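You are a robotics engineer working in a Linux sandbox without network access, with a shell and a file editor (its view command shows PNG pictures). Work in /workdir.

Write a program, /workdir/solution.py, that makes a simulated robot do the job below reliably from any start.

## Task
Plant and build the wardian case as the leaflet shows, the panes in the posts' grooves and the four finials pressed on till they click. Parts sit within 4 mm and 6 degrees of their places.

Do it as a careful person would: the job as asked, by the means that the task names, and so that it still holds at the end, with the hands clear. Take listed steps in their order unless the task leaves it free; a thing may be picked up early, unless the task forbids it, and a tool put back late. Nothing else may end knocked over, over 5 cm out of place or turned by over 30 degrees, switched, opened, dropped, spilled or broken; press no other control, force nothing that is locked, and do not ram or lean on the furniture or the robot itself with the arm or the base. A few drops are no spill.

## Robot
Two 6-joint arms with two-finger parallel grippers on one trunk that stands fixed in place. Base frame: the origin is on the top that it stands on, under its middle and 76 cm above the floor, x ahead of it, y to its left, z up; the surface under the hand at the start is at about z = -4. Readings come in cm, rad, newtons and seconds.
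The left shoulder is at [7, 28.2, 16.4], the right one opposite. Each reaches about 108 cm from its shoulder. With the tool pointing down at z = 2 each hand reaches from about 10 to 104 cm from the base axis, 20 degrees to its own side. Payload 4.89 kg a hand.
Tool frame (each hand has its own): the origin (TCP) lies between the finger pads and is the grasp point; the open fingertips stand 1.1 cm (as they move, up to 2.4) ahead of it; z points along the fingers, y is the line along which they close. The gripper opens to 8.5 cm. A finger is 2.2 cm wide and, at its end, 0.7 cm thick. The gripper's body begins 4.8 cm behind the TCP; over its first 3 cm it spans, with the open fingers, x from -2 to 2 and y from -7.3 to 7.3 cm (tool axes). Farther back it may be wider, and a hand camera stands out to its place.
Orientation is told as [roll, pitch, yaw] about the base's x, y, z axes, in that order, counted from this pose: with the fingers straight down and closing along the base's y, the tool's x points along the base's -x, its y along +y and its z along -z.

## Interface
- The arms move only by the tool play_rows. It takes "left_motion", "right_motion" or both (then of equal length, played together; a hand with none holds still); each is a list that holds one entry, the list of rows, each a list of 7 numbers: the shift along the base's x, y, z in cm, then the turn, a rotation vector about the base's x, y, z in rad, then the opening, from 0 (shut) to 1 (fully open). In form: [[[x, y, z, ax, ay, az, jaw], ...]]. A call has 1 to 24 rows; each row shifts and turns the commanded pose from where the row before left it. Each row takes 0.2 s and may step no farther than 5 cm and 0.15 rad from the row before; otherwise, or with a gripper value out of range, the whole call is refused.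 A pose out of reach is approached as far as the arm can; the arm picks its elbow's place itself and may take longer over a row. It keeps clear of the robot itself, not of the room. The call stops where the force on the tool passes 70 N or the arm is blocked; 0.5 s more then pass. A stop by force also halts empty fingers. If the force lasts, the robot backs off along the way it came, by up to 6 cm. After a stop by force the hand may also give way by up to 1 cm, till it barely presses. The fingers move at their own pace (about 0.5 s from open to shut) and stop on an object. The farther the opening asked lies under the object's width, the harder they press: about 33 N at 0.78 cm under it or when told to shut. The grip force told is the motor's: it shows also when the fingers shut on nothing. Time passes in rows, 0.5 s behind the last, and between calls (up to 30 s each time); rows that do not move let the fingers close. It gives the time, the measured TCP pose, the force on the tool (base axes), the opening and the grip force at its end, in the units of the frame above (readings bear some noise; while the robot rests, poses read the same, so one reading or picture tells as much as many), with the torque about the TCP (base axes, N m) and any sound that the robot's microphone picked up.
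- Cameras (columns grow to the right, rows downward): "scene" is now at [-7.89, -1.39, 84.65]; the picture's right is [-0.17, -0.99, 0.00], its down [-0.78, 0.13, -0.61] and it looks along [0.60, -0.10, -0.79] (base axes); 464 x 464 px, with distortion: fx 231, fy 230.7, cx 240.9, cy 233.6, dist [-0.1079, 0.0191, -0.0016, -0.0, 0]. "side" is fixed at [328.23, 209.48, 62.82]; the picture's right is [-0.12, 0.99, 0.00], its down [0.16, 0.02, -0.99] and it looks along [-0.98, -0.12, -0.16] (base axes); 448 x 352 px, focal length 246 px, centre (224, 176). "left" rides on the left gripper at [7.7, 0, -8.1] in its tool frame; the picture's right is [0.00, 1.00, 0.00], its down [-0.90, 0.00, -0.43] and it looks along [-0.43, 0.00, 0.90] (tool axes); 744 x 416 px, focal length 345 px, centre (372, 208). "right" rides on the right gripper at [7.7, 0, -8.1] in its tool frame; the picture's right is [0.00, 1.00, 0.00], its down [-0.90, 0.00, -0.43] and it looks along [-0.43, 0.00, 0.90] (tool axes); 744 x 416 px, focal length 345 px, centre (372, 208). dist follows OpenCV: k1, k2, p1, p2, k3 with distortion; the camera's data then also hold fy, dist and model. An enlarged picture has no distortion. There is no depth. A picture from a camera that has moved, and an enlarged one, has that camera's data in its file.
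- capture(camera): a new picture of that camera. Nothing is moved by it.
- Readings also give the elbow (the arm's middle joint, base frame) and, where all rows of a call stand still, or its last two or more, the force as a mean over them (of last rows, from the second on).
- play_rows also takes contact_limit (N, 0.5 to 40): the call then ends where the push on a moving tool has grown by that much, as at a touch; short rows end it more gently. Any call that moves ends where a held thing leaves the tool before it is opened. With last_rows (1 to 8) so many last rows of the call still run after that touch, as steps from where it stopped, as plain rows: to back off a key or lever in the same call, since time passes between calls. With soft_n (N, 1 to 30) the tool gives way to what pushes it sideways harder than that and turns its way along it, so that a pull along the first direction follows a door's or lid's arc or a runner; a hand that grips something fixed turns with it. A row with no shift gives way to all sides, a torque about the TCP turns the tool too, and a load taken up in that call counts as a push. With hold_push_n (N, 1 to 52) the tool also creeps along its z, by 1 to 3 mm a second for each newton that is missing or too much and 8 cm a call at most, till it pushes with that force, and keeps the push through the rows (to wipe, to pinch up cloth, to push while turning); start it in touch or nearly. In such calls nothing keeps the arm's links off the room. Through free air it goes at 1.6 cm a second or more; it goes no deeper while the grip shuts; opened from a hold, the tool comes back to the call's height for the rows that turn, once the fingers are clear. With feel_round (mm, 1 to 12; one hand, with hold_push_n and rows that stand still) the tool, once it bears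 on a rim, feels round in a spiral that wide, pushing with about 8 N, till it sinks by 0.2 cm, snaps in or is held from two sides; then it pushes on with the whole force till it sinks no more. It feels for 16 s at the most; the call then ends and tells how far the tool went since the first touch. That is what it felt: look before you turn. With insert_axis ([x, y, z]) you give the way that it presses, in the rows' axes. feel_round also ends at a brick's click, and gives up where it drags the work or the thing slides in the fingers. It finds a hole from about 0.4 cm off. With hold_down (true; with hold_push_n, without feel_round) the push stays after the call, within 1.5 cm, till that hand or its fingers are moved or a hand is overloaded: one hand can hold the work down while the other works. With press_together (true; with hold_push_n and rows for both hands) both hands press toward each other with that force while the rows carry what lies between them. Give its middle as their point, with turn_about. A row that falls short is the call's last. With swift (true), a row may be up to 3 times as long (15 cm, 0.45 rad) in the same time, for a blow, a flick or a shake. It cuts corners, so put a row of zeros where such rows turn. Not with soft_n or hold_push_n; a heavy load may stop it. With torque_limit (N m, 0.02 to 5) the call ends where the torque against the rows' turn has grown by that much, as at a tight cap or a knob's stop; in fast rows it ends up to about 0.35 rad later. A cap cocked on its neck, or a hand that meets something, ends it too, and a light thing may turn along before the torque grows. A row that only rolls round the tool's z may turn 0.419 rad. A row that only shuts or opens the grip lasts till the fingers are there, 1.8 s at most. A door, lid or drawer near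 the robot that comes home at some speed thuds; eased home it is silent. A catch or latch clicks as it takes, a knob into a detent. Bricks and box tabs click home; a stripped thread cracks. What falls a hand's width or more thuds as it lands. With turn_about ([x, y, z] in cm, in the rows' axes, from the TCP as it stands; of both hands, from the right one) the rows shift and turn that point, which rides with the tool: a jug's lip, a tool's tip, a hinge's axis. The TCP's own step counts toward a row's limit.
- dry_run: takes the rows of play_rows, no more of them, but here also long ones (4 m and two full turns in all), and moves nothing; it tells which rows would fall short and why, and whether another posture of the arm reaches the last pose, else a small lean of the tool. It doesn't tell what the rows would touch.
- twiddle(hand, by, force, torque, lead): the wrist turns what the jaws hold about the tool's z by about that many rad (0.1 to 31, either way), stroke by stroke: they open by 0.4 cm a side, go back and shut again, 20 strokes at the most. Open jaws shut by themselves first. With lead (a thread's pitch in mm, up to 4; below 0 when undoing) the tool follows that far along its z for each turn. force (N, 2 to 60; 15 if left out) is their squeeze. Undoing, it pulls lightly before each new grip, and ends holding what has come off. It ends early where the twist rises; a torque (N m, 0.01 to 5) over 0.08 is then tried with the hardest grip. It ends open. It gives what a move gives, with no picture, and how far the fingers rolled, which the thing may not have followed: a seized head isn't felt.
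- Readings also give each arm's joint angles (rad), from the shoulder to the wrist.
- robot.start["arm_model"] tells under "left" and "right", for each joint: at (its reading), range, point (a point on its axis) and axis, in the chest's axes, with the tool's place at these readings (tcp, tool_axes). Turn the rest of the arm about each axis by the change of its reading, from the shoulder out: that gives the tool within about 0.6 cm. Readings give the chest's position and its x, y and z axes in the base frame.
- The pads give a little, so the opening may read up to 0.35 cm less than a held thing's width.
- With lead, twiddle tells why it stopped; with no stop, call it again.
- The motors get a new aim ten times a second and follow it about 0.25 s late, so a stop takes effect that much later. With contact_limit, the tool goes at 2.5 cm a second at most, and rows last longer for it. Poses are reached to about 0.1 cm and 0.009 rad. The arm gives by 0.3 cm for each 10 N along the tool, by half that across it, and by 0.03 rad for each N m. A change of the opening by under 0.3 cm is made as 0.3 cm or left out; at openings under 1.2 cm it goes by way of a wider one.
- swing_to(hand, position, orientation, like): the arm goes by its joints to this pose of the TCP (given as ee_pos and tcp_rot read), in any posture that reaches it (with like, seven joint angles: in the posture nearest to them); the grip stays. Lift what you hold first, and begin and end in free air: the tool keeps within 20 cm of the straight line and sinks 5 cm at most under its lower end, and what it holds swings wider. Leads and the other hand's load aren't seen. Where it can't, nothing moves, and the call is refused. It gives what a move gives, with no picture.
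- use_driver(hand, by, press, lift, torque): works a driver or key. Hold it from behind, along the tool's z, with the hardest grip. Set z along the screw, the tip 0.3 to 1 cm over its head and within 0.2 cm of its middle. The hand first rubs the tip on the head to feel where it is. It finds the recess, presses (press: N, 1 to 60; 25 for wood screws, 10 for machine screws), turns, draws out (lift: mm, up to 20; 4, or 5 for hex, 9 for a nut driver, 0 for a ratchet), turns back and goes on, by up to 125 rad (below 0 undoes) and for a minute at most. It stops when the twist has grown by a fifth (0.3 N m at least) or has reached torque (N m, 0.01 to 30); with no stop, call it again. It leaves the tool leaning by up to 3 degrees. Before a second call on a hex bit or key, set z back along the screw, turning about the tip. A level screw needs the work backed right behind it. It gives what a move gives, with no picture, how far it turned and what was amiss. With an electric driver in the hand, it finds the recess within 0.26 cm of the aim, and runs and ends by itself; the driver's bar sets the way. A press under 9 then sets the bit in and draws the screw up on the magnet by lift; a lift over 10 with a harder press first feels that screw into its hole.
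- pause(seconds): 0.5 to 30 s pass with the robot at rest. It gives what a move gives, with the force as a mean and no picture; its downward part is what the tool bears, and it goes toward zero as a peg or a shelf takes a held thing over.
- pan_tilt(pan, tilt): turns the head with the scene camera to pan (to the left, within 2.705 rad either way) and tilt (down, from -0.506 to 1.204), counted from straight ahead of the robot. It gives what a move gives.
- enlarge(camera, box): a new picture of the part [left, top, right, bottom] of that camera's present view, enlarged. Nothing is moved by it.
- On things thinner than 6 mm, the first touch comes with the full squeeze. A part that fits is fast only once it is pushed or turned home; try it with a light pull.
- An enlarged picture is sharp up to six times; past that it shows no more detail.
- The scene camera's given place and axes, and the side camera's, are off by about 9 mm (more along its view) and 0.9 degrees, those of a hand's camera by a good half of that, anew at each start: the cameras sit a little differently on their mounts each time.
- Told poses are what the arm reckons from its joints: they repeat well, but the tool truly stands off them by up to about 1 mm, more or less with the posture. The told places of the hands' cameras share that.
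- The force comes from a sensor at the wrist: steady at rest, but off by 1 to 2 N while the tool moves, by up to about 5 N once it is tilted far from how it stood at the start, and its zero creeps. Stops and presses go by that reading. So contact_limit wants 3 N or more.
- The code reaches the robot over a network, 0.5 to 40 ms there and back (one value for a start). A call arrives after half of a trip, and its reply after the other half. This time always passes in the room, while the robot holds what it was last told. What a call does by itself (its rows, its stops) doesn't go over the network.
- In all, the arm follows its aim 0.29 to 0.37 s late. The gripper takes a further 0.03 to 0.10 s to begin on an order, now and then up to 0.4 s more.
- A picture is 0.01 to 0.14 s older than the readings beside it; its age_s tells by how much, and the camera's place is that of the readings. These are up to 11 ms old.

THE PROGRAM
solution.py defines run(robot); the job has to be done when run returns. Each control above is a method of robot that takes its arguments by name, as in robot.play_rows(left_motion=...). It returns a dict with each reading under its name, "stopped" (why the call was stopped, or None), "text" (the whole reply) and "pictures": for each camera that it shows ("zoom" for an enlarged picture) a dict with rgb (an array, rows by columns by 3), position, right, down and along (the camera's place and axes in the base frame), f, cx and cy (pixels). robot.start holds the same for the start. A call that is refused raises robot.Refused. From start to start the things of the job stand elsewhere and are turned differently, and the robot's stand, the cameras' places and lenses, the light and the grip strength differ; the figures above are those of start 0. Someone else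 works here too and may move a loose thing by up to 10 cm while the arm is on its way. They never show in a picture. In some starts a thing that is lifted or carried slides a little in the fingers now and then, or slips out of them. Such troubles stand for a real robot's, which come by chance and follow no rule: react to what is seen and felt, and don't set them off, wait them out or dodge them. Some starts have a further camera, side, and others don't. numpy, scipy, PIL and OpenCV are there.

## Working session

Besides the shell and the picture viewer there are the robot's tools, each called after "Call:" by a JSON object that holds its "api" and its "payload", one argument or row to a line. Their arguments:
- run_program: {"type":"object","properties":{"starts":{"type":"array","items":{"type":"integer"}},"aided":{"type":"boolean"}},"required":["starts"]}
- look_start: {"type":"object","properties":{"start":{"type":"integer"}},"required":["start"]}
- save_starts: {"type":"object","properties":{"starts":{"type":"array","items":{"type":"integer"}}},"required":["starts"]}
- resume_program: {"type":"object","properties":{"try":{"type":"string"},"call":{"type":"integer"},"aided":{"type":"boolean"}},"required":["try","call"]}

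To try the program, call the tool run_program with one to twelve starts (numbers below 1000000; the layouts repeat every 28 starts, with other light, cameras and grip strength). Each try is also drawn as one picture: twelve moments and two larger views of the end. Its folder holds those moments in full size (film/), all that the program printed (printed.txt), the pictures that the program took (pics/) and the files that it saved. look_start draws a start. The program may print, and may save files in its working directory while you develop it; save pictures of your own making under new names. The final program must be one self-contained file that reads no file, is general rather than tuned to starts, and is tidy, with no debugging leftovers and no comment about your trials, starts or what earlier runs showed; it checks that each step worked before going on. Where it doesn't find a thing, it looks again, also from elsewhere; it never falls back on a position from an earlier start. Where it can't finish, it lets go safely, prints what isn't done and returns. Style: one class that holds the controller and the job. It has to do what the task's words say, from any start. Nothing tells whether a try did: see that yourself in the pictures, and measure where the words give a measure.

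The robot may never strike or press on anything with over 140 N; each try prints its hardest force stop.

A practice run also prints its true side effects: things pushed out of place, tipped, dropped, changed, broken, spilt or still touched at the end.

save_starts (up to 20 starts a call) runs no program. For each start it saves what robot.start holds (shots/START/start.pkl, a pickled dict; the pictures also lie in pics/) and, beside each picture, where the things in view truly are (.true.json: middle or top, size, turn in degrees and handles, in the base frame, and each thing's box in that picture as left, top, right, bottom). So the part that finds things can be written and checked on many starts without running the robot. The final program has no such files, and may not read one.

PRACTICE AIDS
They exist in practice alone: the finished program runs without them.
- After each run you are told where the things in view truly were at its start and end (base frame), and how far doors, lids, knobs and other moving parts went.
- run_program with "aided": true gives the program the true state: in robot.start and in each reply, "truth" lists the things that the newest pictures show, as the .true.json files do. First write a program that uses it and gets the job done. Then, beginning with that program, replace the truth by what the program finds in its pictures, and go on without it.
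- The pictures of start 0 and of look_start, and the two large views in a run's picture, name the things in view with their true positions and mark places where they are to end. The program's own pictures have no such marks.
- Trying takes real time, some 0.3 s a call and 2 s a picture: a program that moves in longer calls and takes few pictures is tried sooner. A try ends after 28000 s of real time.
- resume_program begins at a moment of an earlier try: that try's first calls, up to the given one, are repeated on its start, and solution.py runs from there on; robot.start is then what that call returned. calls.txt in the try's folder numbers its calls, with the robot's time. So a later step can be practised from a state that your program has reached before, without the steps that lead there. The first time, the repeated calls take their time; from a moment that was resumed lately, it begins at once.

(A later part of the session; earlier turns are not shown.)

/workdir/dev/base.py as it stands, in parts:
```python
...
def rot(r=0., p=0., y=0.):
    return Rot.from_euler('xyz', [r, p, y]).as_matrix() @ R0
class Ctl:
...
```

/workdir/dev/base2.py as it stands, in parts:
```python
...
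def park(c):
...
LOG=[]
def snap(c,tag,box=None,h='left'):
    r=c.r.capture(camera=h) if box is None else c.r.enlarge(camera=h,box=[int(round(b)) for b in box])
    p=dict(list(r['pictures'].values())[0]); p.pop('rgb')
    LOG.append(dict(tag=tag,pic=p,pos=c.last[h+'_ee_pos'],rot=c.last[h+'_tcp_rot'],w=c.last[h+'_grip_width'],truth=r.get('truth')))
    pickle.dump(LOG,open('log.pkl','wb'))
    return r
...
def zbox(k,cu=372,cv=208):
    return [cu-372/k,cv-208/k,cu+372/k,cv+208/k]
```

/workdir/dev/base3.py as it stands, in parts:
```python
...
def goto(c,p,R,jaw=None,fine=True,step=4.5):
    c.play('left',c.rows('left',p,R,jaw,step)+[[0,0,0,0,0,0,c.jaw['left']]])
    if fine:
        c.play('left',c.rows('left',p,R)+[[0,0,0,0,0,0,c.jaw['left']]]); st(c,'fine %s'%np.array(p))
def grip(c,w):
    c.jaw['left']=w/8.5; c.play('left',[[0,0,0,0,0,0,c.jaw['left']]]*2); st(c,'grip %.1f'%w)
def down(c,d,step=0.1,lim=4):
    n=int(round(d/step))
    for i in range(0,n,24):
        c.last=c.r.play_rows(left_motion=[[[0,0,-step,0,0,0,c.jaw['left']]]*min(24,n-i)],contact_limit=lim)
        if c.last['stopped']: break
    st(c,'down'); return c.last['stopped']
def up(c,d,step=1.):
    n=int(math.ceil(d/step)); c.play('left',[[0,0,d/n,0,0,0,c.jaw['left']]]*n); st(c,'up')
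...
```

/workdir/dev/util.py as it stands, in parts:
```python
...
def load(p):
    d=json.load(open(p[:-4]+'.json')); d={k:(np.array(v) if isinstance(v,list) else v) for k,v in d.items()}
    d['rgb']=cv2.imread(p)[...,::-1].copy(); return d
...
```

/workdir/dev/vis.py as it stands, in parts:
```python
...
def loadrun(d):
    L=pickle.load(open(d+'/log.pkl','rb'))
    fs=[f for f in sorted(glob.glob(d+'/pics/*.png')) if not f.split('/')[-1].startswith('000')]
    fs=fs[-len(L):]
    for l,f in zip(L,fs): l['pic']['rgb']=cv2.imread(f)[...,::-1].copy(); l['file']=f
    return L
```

View /tmp/a.png

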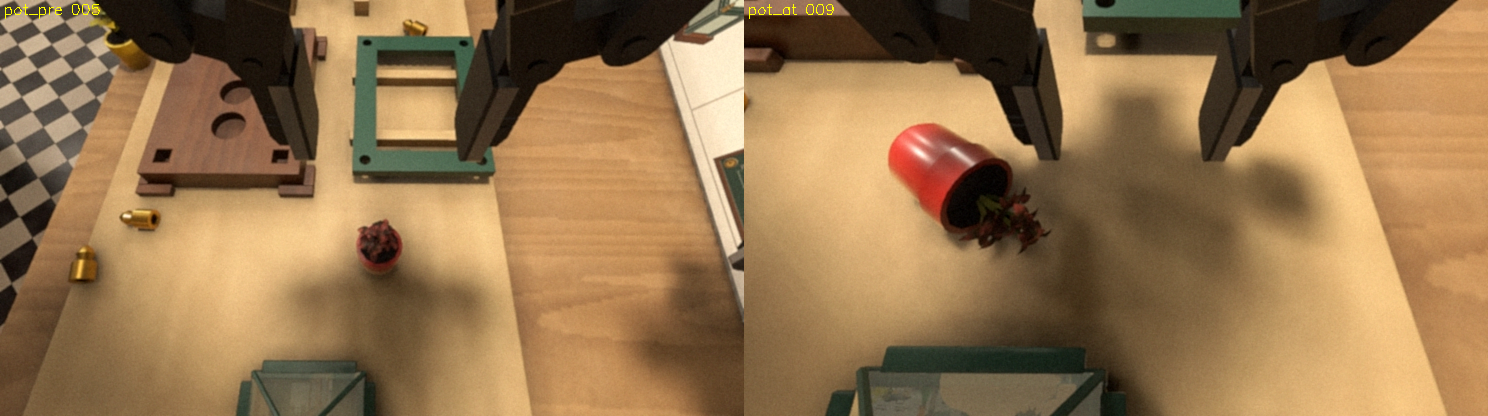

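```bash
cd /workdir
python3 - <<'E'
import pickle,numpy as np
for s in list(range(0,32,2))+[56,57]:
    d=pickle.load(open(f'shots/{s}/start.pkl','rb')); p=d['pictures']['scene']; print(s,np.round(p['position'],1),round(p['f']),p['rgb'].shape[:2],d['head pan, tilt'],end=' | ' if s%4==0 else '\n')
print({k:v for k,v in p.items() if k!='rgb'})
E
cat dev/base.py dev/base2.py dev/base3.py > solution.py; cat >> solution.py <<'E'
def scene(c,tag,X):
    p=c.r.start['pictures']['scene']; Y=np.array([p['right'],p['down'],p['along']])@(np.array(X)-p['position']); u,v=Y[:2]/Y[2]*p['f']+[p['cx'],p['cy']]; h=p['rgb'].shape[0]/12
    r=c.r.enlarge(camera='scene',box=[int(u-h),int(v-h),int(u+h),int(v+h)]); p=dict(r['pictures']['zoom']); p.pop('rgb')
    LOG.append(dict(tag=tag,pic=p,pos=c.last['left_ee_pos'],rot=c.last['left_tcp_rot'],w=c.last['left_grip_width'],truth=r.get('truth'))); pickle.dump(LOG,open('log.pkl','wb'))
def run(robot):
    c = Ctl(robot); T0=robot.start['truth']; park(c); D=np.array([-0.05,0.05,-0.05]); Z=np.array([0,0,1.])
    ref=[t for t in T0 if 'top frame' in t['name']][0]; D=D+np.array(ref['centre'])-[62.5,-12.6,-1.2]; P=np.array([62.5,3.2,-0.4])+D
    scene(c,'s',P+Z*4)
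    for x,y,w,z in ((78.4,9,3.6,3.6),(80.3,0.7,2.5,3.3)):
        R=rot(); G=np.array([x,y,z+1.6])+D
        goto(c,[G[0]-6,G[1],22],R,w/8.5,False); goto(c,G+Z*7,R,fine=False); goto(c,G,R); grip(c,0); up(c,14,2); snap(c,'h'); snap(c,'h',zbox(2.5,372,200))
        goto(c,P+Z*13,rot(0,0,-1.57)); scene(c,'s',P+Z*4); snap(c,'h',zbox(2.5,372,200))
        goto(c,P+[-16,-5,13],rot(0,0,-1.57)); scene(c,'s',P+[-16,-5,6]); snap(c,'h',zbox(2.5,372,200))
        goto(c,G+Z*14,R); goto(c,G+Z*3,R); down(c,3.2,0.2); grip(c,w); up(c,12,3)
E
```

```text
0 [-7.9 -1.4 84.6] 231 (464, 464) [-0.169, 0.918] | 2 [-8.2 -0.1 84.1] 254 (464, 464) [-0.014, 0.988]
4 [-7.9  0.4 84.5] 270 (464, 464) [0.052, 0.939] | 6 [-8.3 -0.4 84. ] 270 (464, 464) [-0.045, 0.995]
8 [-7.5 -0.9 84.8] 236 (464, 464) [-0.099, 0.883] | 10 [-7.5 -1.3 85.1] 233 (464, 464) [-0.152, 0.862]
12 [-8.  -0.1 84.4] 247 (464, 464) [-0.017, 0.955] | 14 [-7.7  1.2 84.9] 221 (464, 464) [0.14, 0.892]
16 [-7.5 -0.4 85. ] 243 (464, 464) [-0.047, 0.873] | 18 [-7.8 -1.4 84.8] 277 (464, 464) [-0.169, 0.899]
20 [-8.1  0.3 84.3] 275 (464, 464) [0.033, 0.963] | 22 [-8.4  1.4 84.1] 276 (464, 464) [0.178, 0.984]
24 [-8.7  1.2 83.7] 267 (464, 464) [0.164, 1.038] | 26 [-7.6  0.7 84.8] 256 (464, 464) [0.086, 0.895]
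28 [-8.  -1.1 84.5] 264 (464, 464) [-0.138, 0.935] | 30 [-7.9  0.4 84.5] 275 (464, 464) [0.054, 0.937]
56 [-8.2 -0.2 84.2] 223 (464, 464) [-0.03, 0.976] | 57 [-7.3  1.5 84.9] 269 (464, 464) [0.171, 0.857]
{'position': array([-7.3 ,  1.49, 84.92]), 'right': array([ 0.1696, -0.9855,  0.    ]), 'down': array([-0.7453, -0.1282, -0.6542]), 'along': array([ 0.6448,  0.1109, -0.7563]), 'f': 268.8, 'cx': 240.9, 'cy': 233.6, 'fy': 268.5, 'dist': array([-0.1079,  0.0191, -0.0016, -0.    ,  0.    ]), 'model': 'radial', 'age_s': 0.052}
```

Call:
{"api": "run_program", "payload": {
  "starts": [3,10],
  "aided": true
}}

```text
start 3: the program ran to its end; ended at 66 s after 49 calls; force stops 0; side effects: none; picture: runs/013_start3/film.png
truly, at the start (base frame, cm): potted nerve plant middle [38.2, -11.5, 0.2], turned -99.0 degrees; potted fern middle [49.7, 1.5, 0.6], turned 80.0 degrees; potted peperomia middle [19.3, 8.5, -0.9], turned -153.0 degrees; corner post middle [97.0, 9.0, 3.1], turned 180.0 degrees; corner post middle [90.8, 9.0, 3.1], turned 180.0 degrees; corner post middle [84.6, 9.0, 3.1], turned 180.0 degrees; corner post middle [78.4, 9.0, 3.1], turned 180.0 degrees; long glass pane middle [94.3, 0.7, 1.4], turned 180.0 degrees; short glass pane middle [80.3, -7.3, 1.4], turned 180.0 degrees; short glass pane middle [80.3, 0.7, 1.4], turned 180.0 degrees; top frame middle [62.5, -12.6, -1.2], turned 180.0 degrees; glazed roof middle [40.2, -1.1, 0.4], turned -109.0 degrees; brass finial middle [52.8, -14.1, -2.0], turned 110.0 degrees; brass finial middle [51.6, 12.4, -2.0], turned 63.0 degrees; brass finial middle [54.8, 15.8, -3.2], turned -124.0 degrees; brass finial middle [36.9, 15.7, -3.3], turned 50.0 degrees
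truly, at the end (base frame, cm): potted nerve plant middle [38.2, -11.5, 0.2], turned -99.0 degrees; potted fern middle [49.7, 1.5, 0.6], turned 80.0 degrees; potted peperomia middle [19.3, 8.5, -0.9], turned -153.0 degrees; corner post middle [97.0, 9.0, 3.1], turned -180.0 degrees; corner post middle [90.8, 9.0, 3.1], turned -180.0 degrees; corner post middle [84.6, 9.0, 3.1], turned -180.0 degrees; corner post middle [78.3, 9.0, 3.1], turned -180.0 degrees; long glass pane middle [94.3, -7.3, 1.4], turned -180.0 degrees; short glass pane middle [80.3, -7.3, 1.4], turned -180.0 degrees; short glass pane middle [80.3, 0.7, 1.4], turned 180.0 degrees; top frame middle [62.5, -12.6, -1.2], turned -180.0 degrees; glazed roof middle [40.2, -1.1, 0.4], turned -109.0 degrees; case plinth middle [62.5, 3.2, -1.6], turned -180.0 degrees; wardian case leaflet middle [64.0, -45.4, 9.3], turned -168.0 degrees; wardian case board middle [62.5, -2.8, -2.5], turned -180.0 degrees; dish garden board middle [62.5, -19.8, -28.2], turned -180.0 degrees

start 10: the program ran to its end; ended at 67 s after 49 calls; force stops 0; side effects: none; picture: runs/013_start10/film.png
truly, at the start (base frame, cm): potted nerve plant middle [25.5, 15.5, -1.0], turned -143.0 degrees; potted fern middle [27.9, 8.0, 0.6], turned -146.0 degrees; potted peperomia middle [48.6, 15.9, -0.9], turned 103.0 degrees; corner post middle [97.0, 9.0, 3.1], turned 180.0 degrees; corner post middle [90.8, 9.0, 3.1], turned 180.0 degrees; corner post middle [84.6, 9.0, 3.1], turned 180.0 degrees; corner post middle [78.4, 9.0, 3.1], turned 180.0 degrees; long glass pane middle [94.3, -7.3, 1.4], turned 180.0 degrees; long glass pane middle [94.3, 0.7, 1.4], turned 180.0 degrees; short glass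 pane middle [80.3, -7.3, 1.4], turned 180.0 degrees; short glass pane middle [80.3, 0.7, 1.4], turned 180.0 degrees; top frame middle [62.5, -12.6, -1.2], turned 180.0 degrees; glazed roof middle [31.5, -5.7, 0.4], turned -71.0 degrees; brass finial middle [48.7, -4.5, -2.0], turned 50.0 degrees; brass finial middle [77.4, -4.7, -2.0], turned -112.0 degrees; brass finial middle [34.6, 11.7, -2.0], turned -165.0 degrees
truly, at the end (base frame, cm): potted nerve plant middle [25.5, 15.5, -1.0], turned -143.0 degrees; potted fern middle [27.9, 8.0, 0.6], turned -145.0 degrees; potted peperomia middle [48.6, 15.9, -0.9], turned 103.0 degrees; corner post middle [97.0, 9.0, 3.1], turned -180.0 degrees; corner post middle [90.8, 9.0, 3.1], turned -180.0 degrees; corner post middle [84.6, 9.0, 3.1], turned -180.0 degrees; corner post middle [78.3, 9.0, 3.1], turned -180.0 degrees; long glass pane middle [94.3, -7.3, 1.4], turned -180.0 degrees; short glass pane middle [80.3, -7.3, 1.4], turned -180.0 degrees; short glass pane middle [80.3, 0.7, 1.4], turned 180.0 degrees; top frame middle [62.5, -12.6, -1.2], turned -180.0 degrees; glazed roof middle [31.5, -5.7, 0.4], turned -71.0 degrees; brass finial middle [48.8, -4.5, -2.1], turned -7.0 degrees; brass finial middle [77.3, -4.7, -2.1], turned 159.0 degrees; brass finial middle [52.0, -7.4, -2.1], turned 144.0 degrees; wardian case leaflet middle [62.5, -45.8, 9.3], turned -172.0 degrees
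```

```bash
cd /workdir/dev; cat > /tmp/t.py <<'E'
import sys; sys.path.insert(0,'/workdir/dev')
from vis import *
A=[l for s in (3,10) for l in loadrun(f'/workdir/runs/013_start{s}') if l['tag']=='s']
S=np.hstack([l['pic']['rgb'][...,::-1] for l in (A[1],A[2],A[8],A[9])]); print(S.shape,{k:v for k,v in A[1]['pic'].items() if k!='rgb'})
H=[l['pic']['rgb'][::-1,::-1,::-1] for l in loadrun('/workdir/runs/013_start3') if l['tag']=='h']
H=np.vstack([np.hstack([H[0],H[3]]),np.hstack([H[4],H[7]])])
S=cv2.resize(S,(H.shape[1],S.shape[0]*H.shape[1]//S.shape[1]),interpolation=cv2.INTER_AREA)
cv2.imwrite('/tmp/a.png',np.vstack([S,H]))
E
python3 /tmp/t.py
```

```text
(464, 1856, 3) {'position': array([-7.48, -0.58, 85.05]), 'right': array([-0.0674, -0.9977,  0.    ]), 'down': array([-0.763 ,  0.0515, -0.6443]), 'along': array([ 0.6428, -0.0434, -0.7648]), 'f': 1405.6, 'cx': 349.1, 'cy': 244.4, 'age_s': 0.031}
```

View /tmp/a.png

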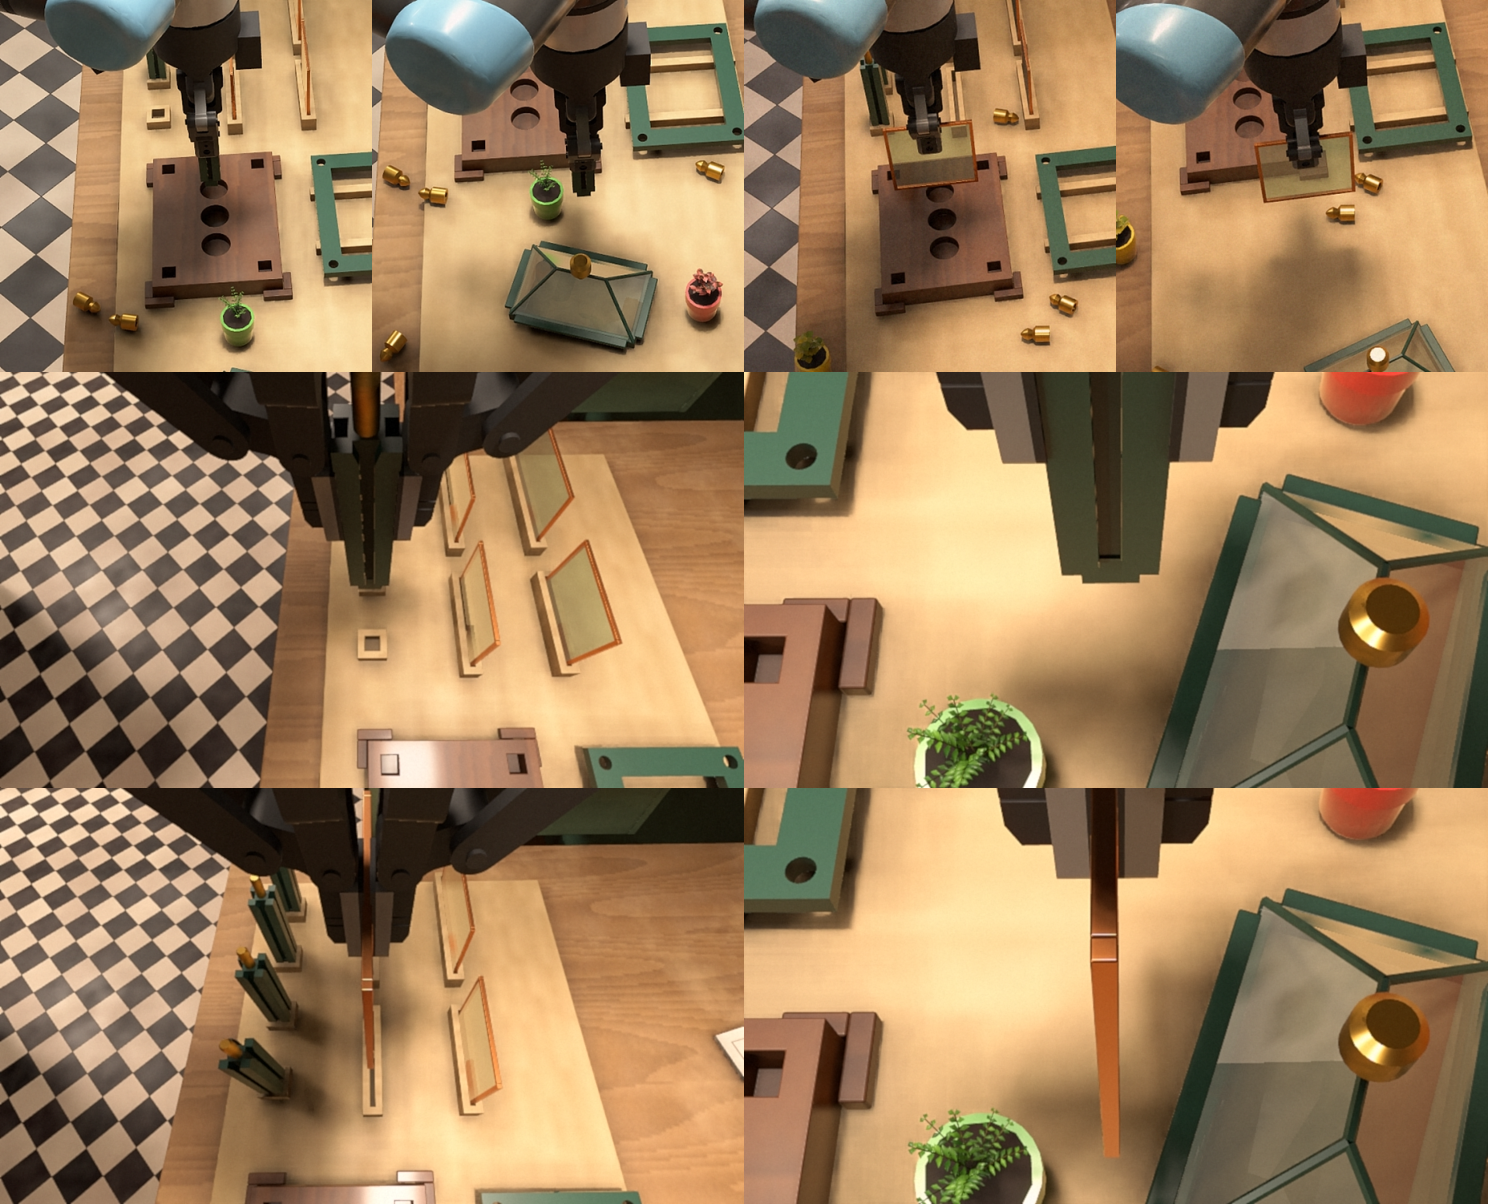

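```bash
cd /workdir/dev
cat > /tmp/t.py <<'E'
import sys; sys.path.insert(0,'/workdir/dev')
from vis import *
rows=[]
def chroma(rgb):
    l=np.log(cv2.GaussianBlur(rgb.astype(np.float32),(0,0),1)+10); c=np.dstack([l[...,0]-l[...,1],l[...,1]-l[...,2],l.mean(2)])
    m=(c[...,2]>np.percentile(c[...,2],60)); ref=np.median(c[m],0); return c-ref,ref
ims=[]
for run,tag,i in (('013_start3','s',2),('013_start10','s',3),('007_start0','survey',1),('007_start19','survey',1),('012_start5','pot_pre',1),('012_start6','post_over',0)):
    l=[l for l in loadrun('/workdir/runs/'+run) if l['tag']==tag][i]; rgb=l['pic']['rgb']; c,ref=chroma(rgb); print(run,ref.round(2))
    f=lambda x,k: cv2.applyColorMap(np.clip(128+x*k,0,255).astype(np.uint8),cv2.COLORMAP_TURBO)
    im=np.hstack([rgb[...,::-1],f(c[...,0],200),f(c[...,1],160)]); ims.append(cv2.resize(im,None,fx=.6,fy=.6,interpolation=cv2.INTER_AREA) if tag!='s' else cv2.resize(im,(669,223),interpolation=cv2.INTER_AREA))
W=ims[2].shape[1]; top=np.hstack(ims[:2]); top=cv2.resize(top,(W,top.shape[0]))
cv2.imwrite('/tmp/a.png',np.vstack([top]+ims[2:]))
E
python3 /tmp/t.py
```

```text
013_start3 [0.17 0.31 5.27]
013_start10 [0.25 0.37 5.12]
007_start0 [0.22 0.34 5.03]
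007_start19 [0.19 0.38 4.95]
012_start5 [0.16 0.28 5.19]
012_start6 [0.21 0.3  5.16]
```

View /tmp/a.png

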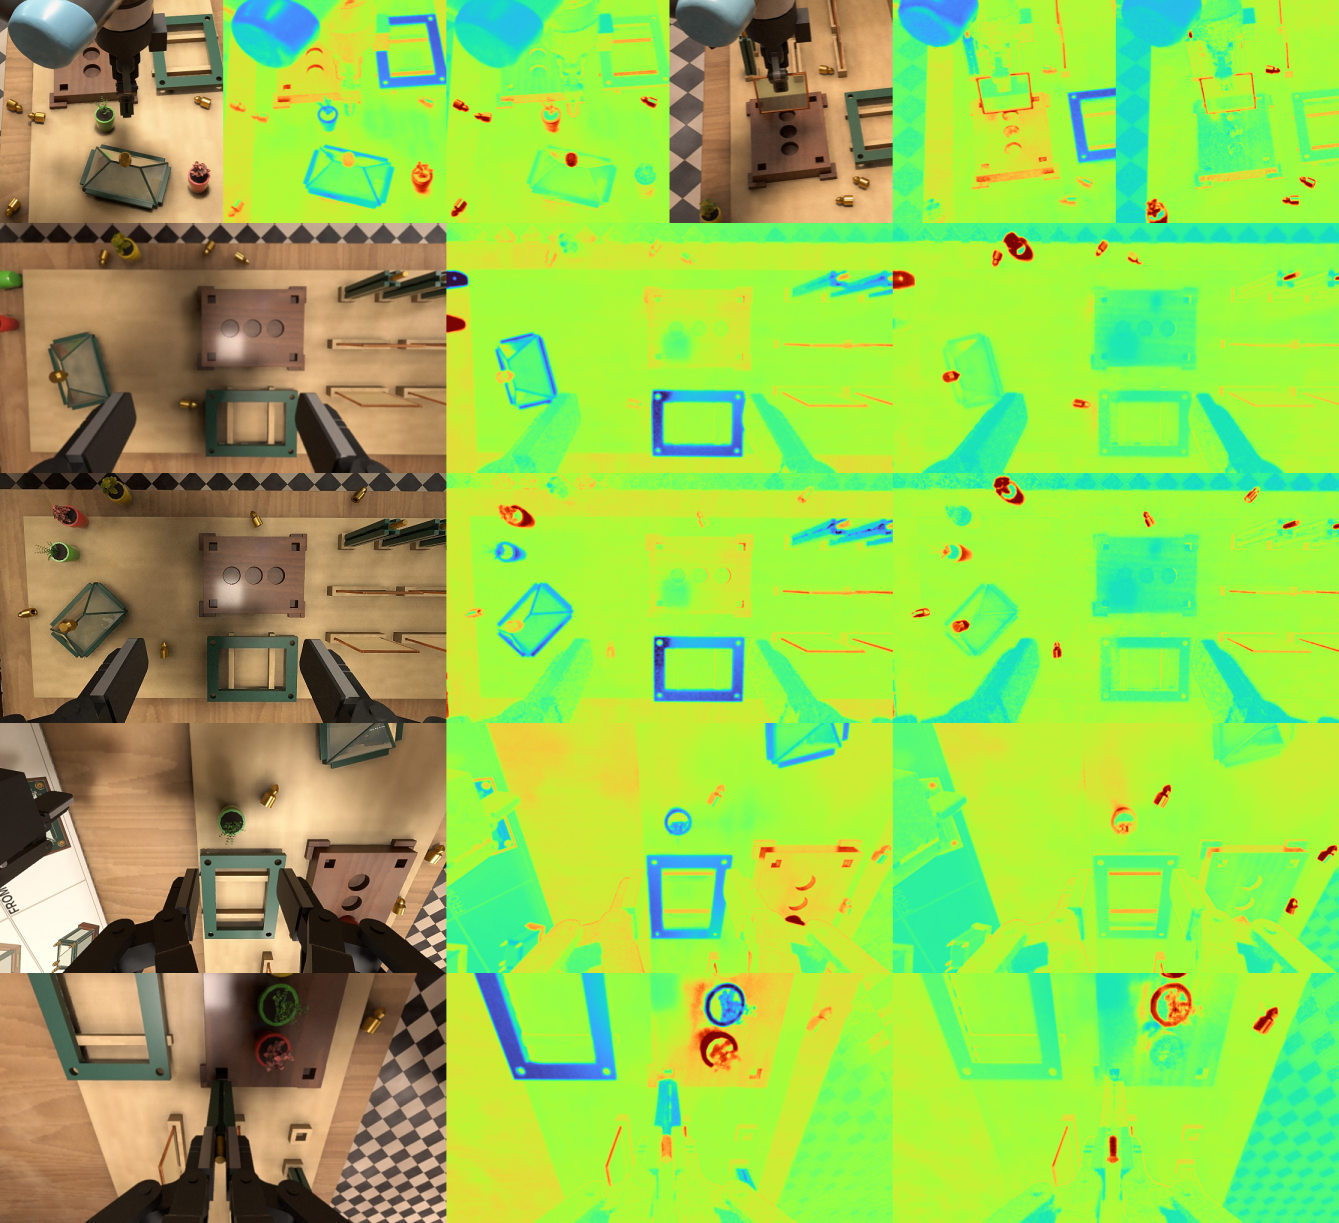

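```bash
mkdir -p /workdir/src; cd /workdir/src; df -h /workdir | tail -1; du -sh ../runs; cat > a_geom.py <<'E'
"""Plants and builds the wardian case as its leaflet shows.

The left arm does all the work.  The plinth is found first and serves to calibrate the hand camera
and the scene camera.  Each part is then found by its colour and outline, taken with a grasp that
is planned against everything near it, measured in the fingers, lowered by touch and checked in its
seat.  Lengths are in cm, angles in rad, and poses are 4 x 4 matrices in the base frame unless
they are said to be in the kit frame (origin at the middle of the plinth's top, y toward its plate).
"""
import functools
import itertools
import math
from types import SimpleNamespace as Record

import cv2
import numpy as np
from scipy.optimize import least_squares
from scipy.spatial.transform import Rotation

X, Y, Z = np.eye(3)
inv, norm = np.linalg.inv, np.linalg.norm


class Trouble(Exception):
    """A step did not work out."""


# ---------------------------------------------------------------- geometry

def pose(place=(0, 0, 0), turn=(0, 0, 0)):
    T = np.eye(4)
    T[:3, :3] = cv2.Rodrigues(np.array(turn, float))[0]
    T[:3, 3] = place
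    return T


def pose_along(place, z, x):
    """The pose with this z axis whose x axis lies as near to x as it can."""
    y = np.cross(z, x)
    y /= norm(y)
    T = pose(place)
    T[:3, :3] = np.c_[np.cross(y, z), y, z]
    return T


def raised(T, height):
    return pose(height * Z) @ T


def moved(T, points):
    """Points under one pose, or under each of a stack of poses."""
    shift = T[..., None, :3, 3] if T.ndim == 3 else T[:3, 3]
    return np.asarray(points) @ np.swapaxes(T[..., :3, :3], -1, -2) + shift


def nudged(T, frame, steps):
    """T after each of the steps (shift and turn), which are told in the given frame."""
    D = np.tile(np.eye(4), (len(steps), 1, 1))
    D[:, :3, :3] = Rotation.from_rotvec(steps[:, 3:]).as_matrix()
    D[:, :3, 3] = steps[:, :3]
    return frame @ D @ (inv(frame) @ T)


def step_between(A, B):
    """The shift and the turn, in base axes, that lead from A to B."""
    return np.r_[B[:3, 3] - A[:3, 3], Rotation.from_matrix(B[:3, :3] @ A[:3, :3].T).as_rotvec()]


def heading(angle):
    return np.array([math.cos(angle), math.sin(angle), 0.0])


def around(count, span=2 * math.pi):
    return np.arange(count) * span / count


def ramp(value, low, high):
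    return np.clip((value - low) / (high - low), 0, 1)


def box(x, y, z):
    """A box as its lowest and highest corner; a single number stands for that much either way."""
    return np.sort([(-v, v) if np.isscalar(v) else v for v in (x, y, z)], axis=1).T.astype(float)


def corners(bounds):
    return np.array(list(itertools.product(*bounds.T)))


def skin(bounds, spacing):
    """Points all over a box's faces."""
    lines = [np.linspace(a, b, math.ceil((b - a) / spacing) + 1) for a, b in bounds.T]
    points = np.array(list(itertools.product(*lines)))
    return points[((points == bounds[0]) | (points == bounds[1])).any(1)]


def turned(*profile):
    """The corners of a convex turned piece, from (height, radius) pairs."""
    return np.array([r * heading(a) + h * Z for h, r in profile for a in around(24)])


def bar(a, b, half):
    return moved(pose_along(a, np.subtract(b, a) / math.dist(a, b), Z),
                 corners(box(half, half, (0, math.dist(a, b)))))


def solids(placed):
    """(pose, box) pairs packed for the distance and line-of-sight tests."""
    return Record(axes=np.array([T[:3, :3] for T, _ in placed]),
                  middle=np.array([moved(T, b.mean(0)) for T, b in placed]),
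                  half=np.array([(b[1] - b[0]) / 2 for _, b in placed]))


def gaps(points, boxes):
    """The signed distance of each point (columns) from each box (rows)."""
    beyond = np.abs((points - boxes.middle[:, None]) @ boxes.axes) - boxes.half[:, None]
    return norm(np.maximum(beyond, 0), axis=2) + np.minimum(beyond.max(2), 0)


def hidden(points, eye, boxes, balls):
    """Which points a box or a ball (x, y, z, radius) hides from the eye."""
    way = eye - points
    start = (points - boxes.middle[:, None]) @ boxes.axes
    slope = way @ boxes.axes + 1e-9
    half = np.maximum(boxes.half[:, None] - 0.1, 0.02) * np.sign(slope)
    enter, leave = ((-half - start) / slope).max(2), ((half - start) / slope).min(2)
    behind_box = (enter < leave) & (leave > 0) & (leave < 1)
    offset = balls[:, None, :3] - points
    along = np.clip((offset * way).sum(2) / (way * way).sum(1), 0, 1)
    behind_ball = norm(offset - along[..., None] * way, axis=2) < balls[:, 3:]
    return behind_box.any(0) | behind_ball.any(0)


# ---------------------------------------------------------------- the hand

def fingertip(width):
    """How far the fingertips stand ahead of the TCP at this opening."""
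    return 2.4 - 5.715 + math.sqrt(5.715 ** 2 - (width / 2 - 0.6) ** 2)


@functools.lru_cache(maxsize=64)
def hand_shape(width):
    """The hand in its tool frame: boxes, and balls on them that include a safety margin."""
    tip, pad = fingertip(width), width / 2
    fingers, body = [], [box(2, 4.1, (-10.4, -4.8)), box(2.9, 2.9, (-14, -10.3)),
                         box((-5.4, -3), 2, (-12, -8.2)), box((3, 7), 1, (-12.6, -10.4)),
                         box((6.8, 9.9), 3, (-11.4, -8.2))]
    for side in (1, -1):
        fingers += [box(1.1, (side * pad, side * (pad + 0.7)), (tip - 3.8, tip)),
                    box(1.1, (side * (pad + 0.7), side * (pad + 1.4)), (tip - 3.8, tip - 0.5))]
        body += [box(1.4, (side * (pad + 0.6), side * (3.7 + 0.3 * width)), (-3.2, -1.3)),
                 box(1.6, (side * (pad + 0.6), side * (4.9 + 0.25 * width)), (-4.8, -3.2)),
                 box(1.9, (side * 4.1, side * (6.2 + 0.16 * width)), (-9.2, -4.8))]
    balls = [(*p, 0) for b in fingers for p in skin(b, 0.75)]
    balls += [(*p, 0.5) for b in body for p in skin(b, 1.6)]
    return Record(boxes=fingers + body, balls=np.array(balls))


# ---------------------------------------------------------------- the kit

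def kind(pieces, boxes, width, spins, radius=None, entry=0.0, clear=False):
    """A kind of part, with its origin at the middle of its foot and z up when it stands.

    pieces: convex coloured pieces that make its outline; boxes: the room that it takes;
    width: between the fingers; spins: how many turns about z leave it the same (24: round);
    radius: the height of its axis when it lies; entry: how far over its seat it first meets it.
    """
    return Record(pieces=pieces, boxes=boxes, width=width, spins=spins, radius=radius, entry=entry,
                  clear=clear, middle=np.vstack([p for p, _ in pieces]).mean(0) * Z,
                  corners=np.vstack([corners(b) for b in boxes]))


def pot(colour):
    return kind([(turned((0, 1.25), (2.3, 1.45)), colour), (turned((2.3, 1.54), (3.4, 1.54)), colour)],
                [box(1.54, 1.54, (0, 3.4)), box(1.3, 1.3, (3.4, 6.9))], 3.08, 24, 1.54, 1.0)


def pane(half):
    edging = [box(half, 0.15, (0, 0.3)), box(half, 0.15, (8.1, 8.4)),
              box((-half, 0.3 - half), 0.15, (0, 8.4)), box((half - 0.3, half), 0.15, (0, 8.4))]
    return kind([(corners(b), 'copper') for b in edging], [box(half, 0.15, (0, 8.4))], 0.29, 2,
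                entry=8.5, clear=True)


def top_frame():
    rails = [b for s in (1, -1) for b in (box(7.6, (s * 3.7, s * 5.6), (0, 0.8)),
                                          box((s * 5.7, s * 7.6), 5.6, (0, 0.8)))]
    return kind([(corners(b), 'teal') for b in rails], rails, 1.89, 2, entry=1.8)


def roof():
    teal = [bar((-2, 0, 4.3), (2, 0, 4.3), 0.15)]
    for s in (1, -1):
        teal += [corners(box(5.2, (s * 3.4, s * 4.2), (0.7, 1.0))),
                 corners(box((s * 5.4, s * 6.2), 3.2, (0.7, 1.0)))]
        teal += [bar((s * 5.5, t * 3.5, 1.1), (s * 2, 0, 4.3), 0.15) for t in (1, -1)]
    knob = turned((4.9, 0.65), (5.2, 0.9), (6.1, 0.9), (6.4, 0.65))
    return kind([(p, 'teal') for p in teal] + [(knob, 'brass')],
                [box(6.2, 4.2, (0, 2.2)), box(4.3, 2.3, (2.2, 4.4)), box(0.9, 0.9, (4.4, 6.4))],
                1.8, 2, entry=3.4, clear=True)


KINDS = {
    'red pot': pot('red'), 'green pot': pot('green'), 'yellow pot': pot('yellow'),
    'post': kind([(corners(box(0.95, 0.95, (1.4, 9.9))), 'teal'), (corners(box(0.6, 0.6, (0, 1.4))), 'teal'),
                  (turned((9.9, 0.38), (11.5, 0.38), (11.7, 0.3)), 'brass')],
                 [box(0.95, 0.95, (1.4, 9.9)), box(0.4, 0.4, (0, 11.7))], 1.89, 4, 0.95, 1.4),
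    'long pane': pane(6.0), 'short pane': pane(4.0), 'frame': top_frame(), 'roof': roof(),
    'finial': kind([(turned((0, 0.75), (1.3, 0.75), (1.6, 0.42)), 'brass'),
                    (turned((1.6, 0.42), (2.0, 0.56), (2.35, 0.42), (2.7, 0.1)), 'brass')],
                   [box(0.75, 0.75, (0, 1.5)), box(0.5, 0.5, (1.5, 2.7))], 1.48, 24, 0.75, 0.9),
    'pin': kind([(turned((0, 0.38), (0.8, 0.38), (1.0, 0.3)), 'brass')], [box(0.4, 0.4, (0, 1))], 0.76, 24),
    'plinth': kind([(corners(box(8.2, 6.2, (0, 0))), 'shade')], [box(8.2, 6.2, (-2.4, 0))], 0, 2),
}
POTS = ('red pot', 'green pot', 'yellow pot')

# In the kit frame: the levels, the corners of the case, and what is fixed to the board.
BOARD, TABLE = -2.4, -3.6
CORNERS = [(6.6, -4.6), (6.6, 4.6), (-6.6, -4.6), (-6.6, 4.6)]
WELLS = [(3.6, 0), (0, 0), (-3.6, 0)]
STORES = {'post': [(15.9 + 6.2 * i, 5.8, BOARD) for i in range(4)],
          'long pane': [(31.8, y, BOARD) for y in (-10.5, -2.5)],
          'short pane': [(17.8, y, BOARD) for y in (-10.5, -2.5)],
          'frame': [(0, -15.8, -1.2)]}
TOPS = [box(80, 80, (-10, TABLE)), box(39, (-22, 10), (TABLE, BOARD)), box(8.2, 6.2, (BOARD, 0))]
FIXTURES = (TOPS + [box((s * 6.2, s * 9), (t * 4.2, t * 7), (BOARD, -1.4)) for s in (1, -1) for t in (1, -1)]
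            + [box((x - 1.1, x + 1.1), (y - 1.1, y + 1.1), (z, -1)) for x, y, z in STORES['post']]
            + [box((x - half, x + half), (y - 0.6, y + 0.6), (z, -1.2))
               for name, half in (('long pane', 6.6), ('short pane', 4.6)) for x, y, z in STORES[name]]
            + [box((x - 0.5, x + 0.5), (-22, -9.6), (BOARD, -1.2)) for x in (3.3, -3.3)])
PLINTH_RIMS = ([corners(box(8.2, 6.2, (0, 0)))]
               + [corners(box(0.64, 0.64, (0, 0))) + (x, y, 0) for x, y in CORNERS]
               + [turned((0, 1.42)) + (x, y, 0) for x, y in WELLS])
KINDS['plinth'].pieces = [(rim, 'shade') for rim in PLINTH_RIMS]

# The leaflet's steps in their order, with each part's seats in the kit frame.  Seen from the
# plate, the red plant stands on the left, the green one in the middle, the yellow one on the right.
STEPS = ([(name, [pose((x, y, -1))]) for name, (x, y) in zip(POTS, WELLS)]
         + [('post', [pose((x, y, -1.4)) for x, y in CORNERS]),
            ('long pane', [pose((0, y, 0)) for y in (-4.6, 4.6)]),
            ('short pane', [pose((x, 0, 0), Z * math.pi / 2) for x in (6.6, -6.6)]),
            ('frame', [pose((0, 0, 8.5))]),
            ('finial', [pose((x, y, 9.4)) for x, y in CORNERS]),
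            ('roof', [pose((0, 0, 8.6))])])

# The robot's own stand, and the room beyond the right edge of the work.
SURROUNDINGS = [box((-60, 16), 90, (-20, 0)), box((20, 130), (-90, -38), (-10, 70))]
E
cat > b_vis.py <<'E'


# ---------------------------------------------------------------- pictures

def log_chroma(rgb):
    """log(R/G), log(G/B) and log brightness; the first two hardly change in shadow."""
    light = np.log(cv2.GaussianBlur(rgb.astype(np.float32), (0, 0), 1.0) + 10)
    return np.dstack([light[..., 0] - light[..., 1], light[..., 1] - light[..., 2], light.mean(2)])


# How much a pixel looks like each material, from its chroma less that of the board.
COLOURS = {
    'teal': lambda a, b: ramp(0.5 * b - a, 0.08, 0.22) * ramp(b, 0.35, 0.15),
    'brass': lambda a, b: ramp(b, 0.17, 0.42) * ramp(a, -0.35, -0.2),
    'copper': lambda a, b: ramp(a + b, 0.2, 0.5) * ramp(a, 0.05, 0.2),
    'red': lambda a, b: ramp(a - 0.6 * np.maximum(b, 0), 0.22, 0.45),
    'green': lambda a, b: ramp(b - a, 0.35, 0.6) * ramp(-a, 0.15, 0.3) * ramp(b, -0.05, 0.15),
    'yellow': lambda a, b: ramp(b - 2 * np.maximum(a, 0), 0.15, 0.45) * ramp(a, -0.35, -0.2),
}


def likeness(view, colour, blur=0.0):
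    """The picture as a map of one material ('shade': as log brightness), blurred by some pixels."""
    key = colour, round(blur)
    if key not in view.maps:
        a, b, shade = np.moveaxis(view.chroma, 2, 0)
        plain = np.float32(3 * shade if colour == 'shade' else COLOURS[colour](a, b))
        view.maps[key] = cv2.GaussianBlur(plain, (0, 0), key[1]) if key[1] else plain
    return view.maps[key]


def project(view, points):
    local = (points - view.pose[:3, 3]) @ view.pose[:3, :3]
    return view.f * local[..., :2] / np.maximum(local[..., 2:], 0.5) + view.centre


def on_level(view, pixel, z):
    ray = view.pose[:3, :3] @ np.r_[(pixel - view.centre) / view.f, 1]
    return view.pose[:3, 3] + ray * (z - view.pose[2, 3]) / ray[2]


def sample(image, pixels):
    """The image's values at a 2-d array of places."""
    return cv2.remap(image, np.float32(pixels), None, cv2.INTER_LINEAR, borderMode=cv2.BORDER_REPLICATE)


def outline(view, shape, T, blockers, spacing):
    """The part's outline where it shows: points in its own frame, inward normals and colours."""
    scale = view.f / norm(moved(T, shape.middle) - view.pose[:3, 3])
    hulls, found = [], []
    for points, colour in shape.pieces:
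        flat = project(view, moved(T, points))
        order = cv2.convexHull(np.float32(flat), returnPoints=False)[:, 0]
        points, flat = points[order], flat[order]
        edge = np.roll(flat, -1, 0) - flat
        length = norm(edge, axis=1) + 1e-9
        inward = edge[:, ::-1] * (-1, 1) / length[:, None]
        hulls.append((inward, (inward * flat).sum(1)))
        ends = np.cumsum(length)
        at = np.arange(0.5, ends[-1] / (spacing * scale)) * spacing * scale
        i = np.minimum(np.searchsorted(ends, at), len(ends) - 1)
        share = ((ends[i] - at) / length[i])[:, None]
        found.append((share * points[i] + (1 - share) * np.roll(points, -1, 0)[i], inward[i], [colour] * len(i)))
    points, normals, colours = (np.concatenate(column) for column in zip(*found))
    placed = moved(T, points)
    pixels = project(view, placed)
    keep = (pixels > 4).all(1) & (pixels < np.subtract(view.rgb.shape[1::-1], 5)).all(1)
    keep &= ~hidden(placed, view.pose[:3, 3], blockers, view.balls)
    if shape.pieces[0][1] != 'shade':
        outside = pixels - normals * (1 + 0.08 * scale)
        for inward, offsets in hulls:
            keep &= (outside @ inward.T < offsets).any(1)
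    return Record(view=view, scale=scale, points=points[keep], normals=normals[keep], colours=colours[keep])


def contrast(line, pixels, depth):
    """How much more like its material the picture is just inside than just outside these pixels."""
    depth = max(depth * line.scale, 1.5)
    result = np.zeros(pixels.shape[:2])
    for colour in set(line.colours):
        mine = line.colours == colour
        field = likeness(line.view, colour, 0.5 * depth)
        rise = (sample(field, pixels[:, mine] + depth * line.normals[mine])
                - sample(field, pixels[:, mine] - depth * line.normals[mine]))
        result[:, mine] = np.minimum(np.abs(rise), 0.5) * 2 if colour == 'shade' else rise
    return result


def find_edges(line, T, radius):
    """For each outline point the nearest good edge in the picture: its place and its worth."""
    reach = max(radius * line.scale, 2.5)
    steps = np.linspace(-1.2, 1.2, 31) * reach
    pixels = project(line.view, moved(T, line.points)) + steps[:, None, None] * line.normals
    sideways = line.normals[:, ::-1] * (-1, 1) * max(1.0, 0.03 * line.scale)
    gradient = norm(sum(sample(line.view.soft, pixels + k * sideways + line.normals)
                        - sample(line.view.soft, pixels + k * sideways - line.normals) for k in (-1, 0, 1)), axis=2)
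    worth = contrast(line, pixels, 0.07)[1:-1]
    before, here, after = gradient[:-2], gradient[1:-1], gradient[2:]
    score = (np.sqrt(here) * np.maximum(worth, 0) * ((here >= before) & (here > after))
             * np.exp(-(steps[1:-1, None] / reach) ** 2))
    best = score.argmax(0), np.arange(len(line.points))
    curve = np.minimum(before[best] - 2 * here[best] + after[best], -1e-6)
    fine = np.clip(0.5 * (before[best] - after[best]) / curve, -0.5, 0.5) * (steps[1] - steps[0])
    line.edges = pixels[1:-1][best] + fine[:, None] * line.normals
    line.worth = ramp(worth[best], 0.1, 0.3) * (score[best] > 0)
    return line


def misses(lines, poses):
    """How far, in cm, each outline point lies from its edge under each pose."""
    return np.hstack([((project(k.view, moved(poses, k.points)) - k.edges) * k.normals).sum(2) / k.scale
                      for k in lines])


def fit(views, blockers, shape, guesses, reach, slack, frame=None):
    """The pose near one of the guesses in which the shape's outline matches the pictures best.

    reach (how far to search) and slack (how far it is likely to be off) are shifts and turns in
    the frame, by default level axes through the part's middle.  support is the matched share.
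    """
    def lines_at(T, spacing):
        lines = [outline(v, shape, T, b, spacing) for v, b in zip(views, blockers)]
        return [k for k in lines if len(k.points)]

    def scores(lines, poses, depth):
        total = sum(contrast(k, project(k.view, moved(poses, k.points)), depth).sum(1) for k in lines)
        return total / (sum(len(k.points) for k in lines) + 5)

    reach, slack, chance = np.array(reach), np.array(slack), np.random.default_rng(0)
    size = norm(shape.corners - shape.middle, axis=1).max()
    count = int(np.clip(np.prod(1 + reach * np.repeat((1, size), 3) / 0.14), 60, 2500))
    rough = []
    for guess in guesses:
        axes = pose(moved(guess, shape.middle)) if frame is None else frame
        lines = lines_at(guess, 0.15 + 0.05 * size)
        if lines:
            steps = chance.uniform(-1, 1, (count, 6)) * reach
            for depth, spread in ((0.3, 0.15), (0.2, 0.06)):
                steps = steps[np.argsort(-scores(lines, nudged(guess, axes, steps), depth))[:10]].repeat(20, 0)
                steps += chance.normal(size=steps.shape) * reach * spread
            score = scores(lines, nudged(guess, axes, steps), 0.12)
            rough.append((score.max(), guess, axes, steps[score.argmax()]))
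    best = Record(support=0.0, pose=guesses[0], lines=[])
    for _, guess, axes, step in sorted(rough, key=lambda r: -r[0])[:4]:
        for radius in (0.3, 0.2, 0.12, 0.12):
            T = nudged(guess, axes, step[None])[0]
            lines = [find_edges(k, T, radius) for k in lines_at(T, 0.12)]
            if not lines:
                break
            worth = np.hstack([k.worth for k in lines])
            for _ in range(4):
                miss = misses(lines, nudged(guess, axes, step + 1e-4 * np.eye(7, 6, -1)))
                slope, miss = (miss[1:] - miss[0]) / 1e-4, miss[0]
                weighted = slope * worth / (1 + (3 * miss / radius) ** 2) / 0.08 ** 2
                step = step - np.linalg.solve(weighted @ slope.T + np.diag(slack ** -2.0),
                                              weighted @ miss + step / slack ** 2)
        else:
            support = (worth * ramp(np.abs(miss), 0.12, 0.05)).sum() / (len(worth) + 10)
            if support > best.support:
                best = Record(support=support, pose=nudged(guess, axes, step[None])[0], lines=lines)
    return best


def blobs(view, colour, explained, smallest):
    """The middles of the patches of a colour, of at least so many pixels, outside the explained hulls."""
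    mask = np.uint8(likeness(view, colour) > 0.5)
    for hull in explained:
        cv2.fillConvexPoly(mask, cv2.convexHull(np.int32(np.clip(project(view, hull), -4000, 4000))), 0)
    count, labels = cv2.connectedComponents(cv2.dilate(mask, np.ones((5, 5), np.uint8)))
    patches = [np.argwhere((labels == i) & (mask > 0))[:, ::-1] for i in range(1, count)]
    return [(p.min(0) + p.max(0)) / 2 for p in sorted(patches, key=len, reverse=True)[:6] if len(p) >= smallest]
E
```

```text
/dev/vda        252G  2.1G   80G   3% /
538M	../runs
```

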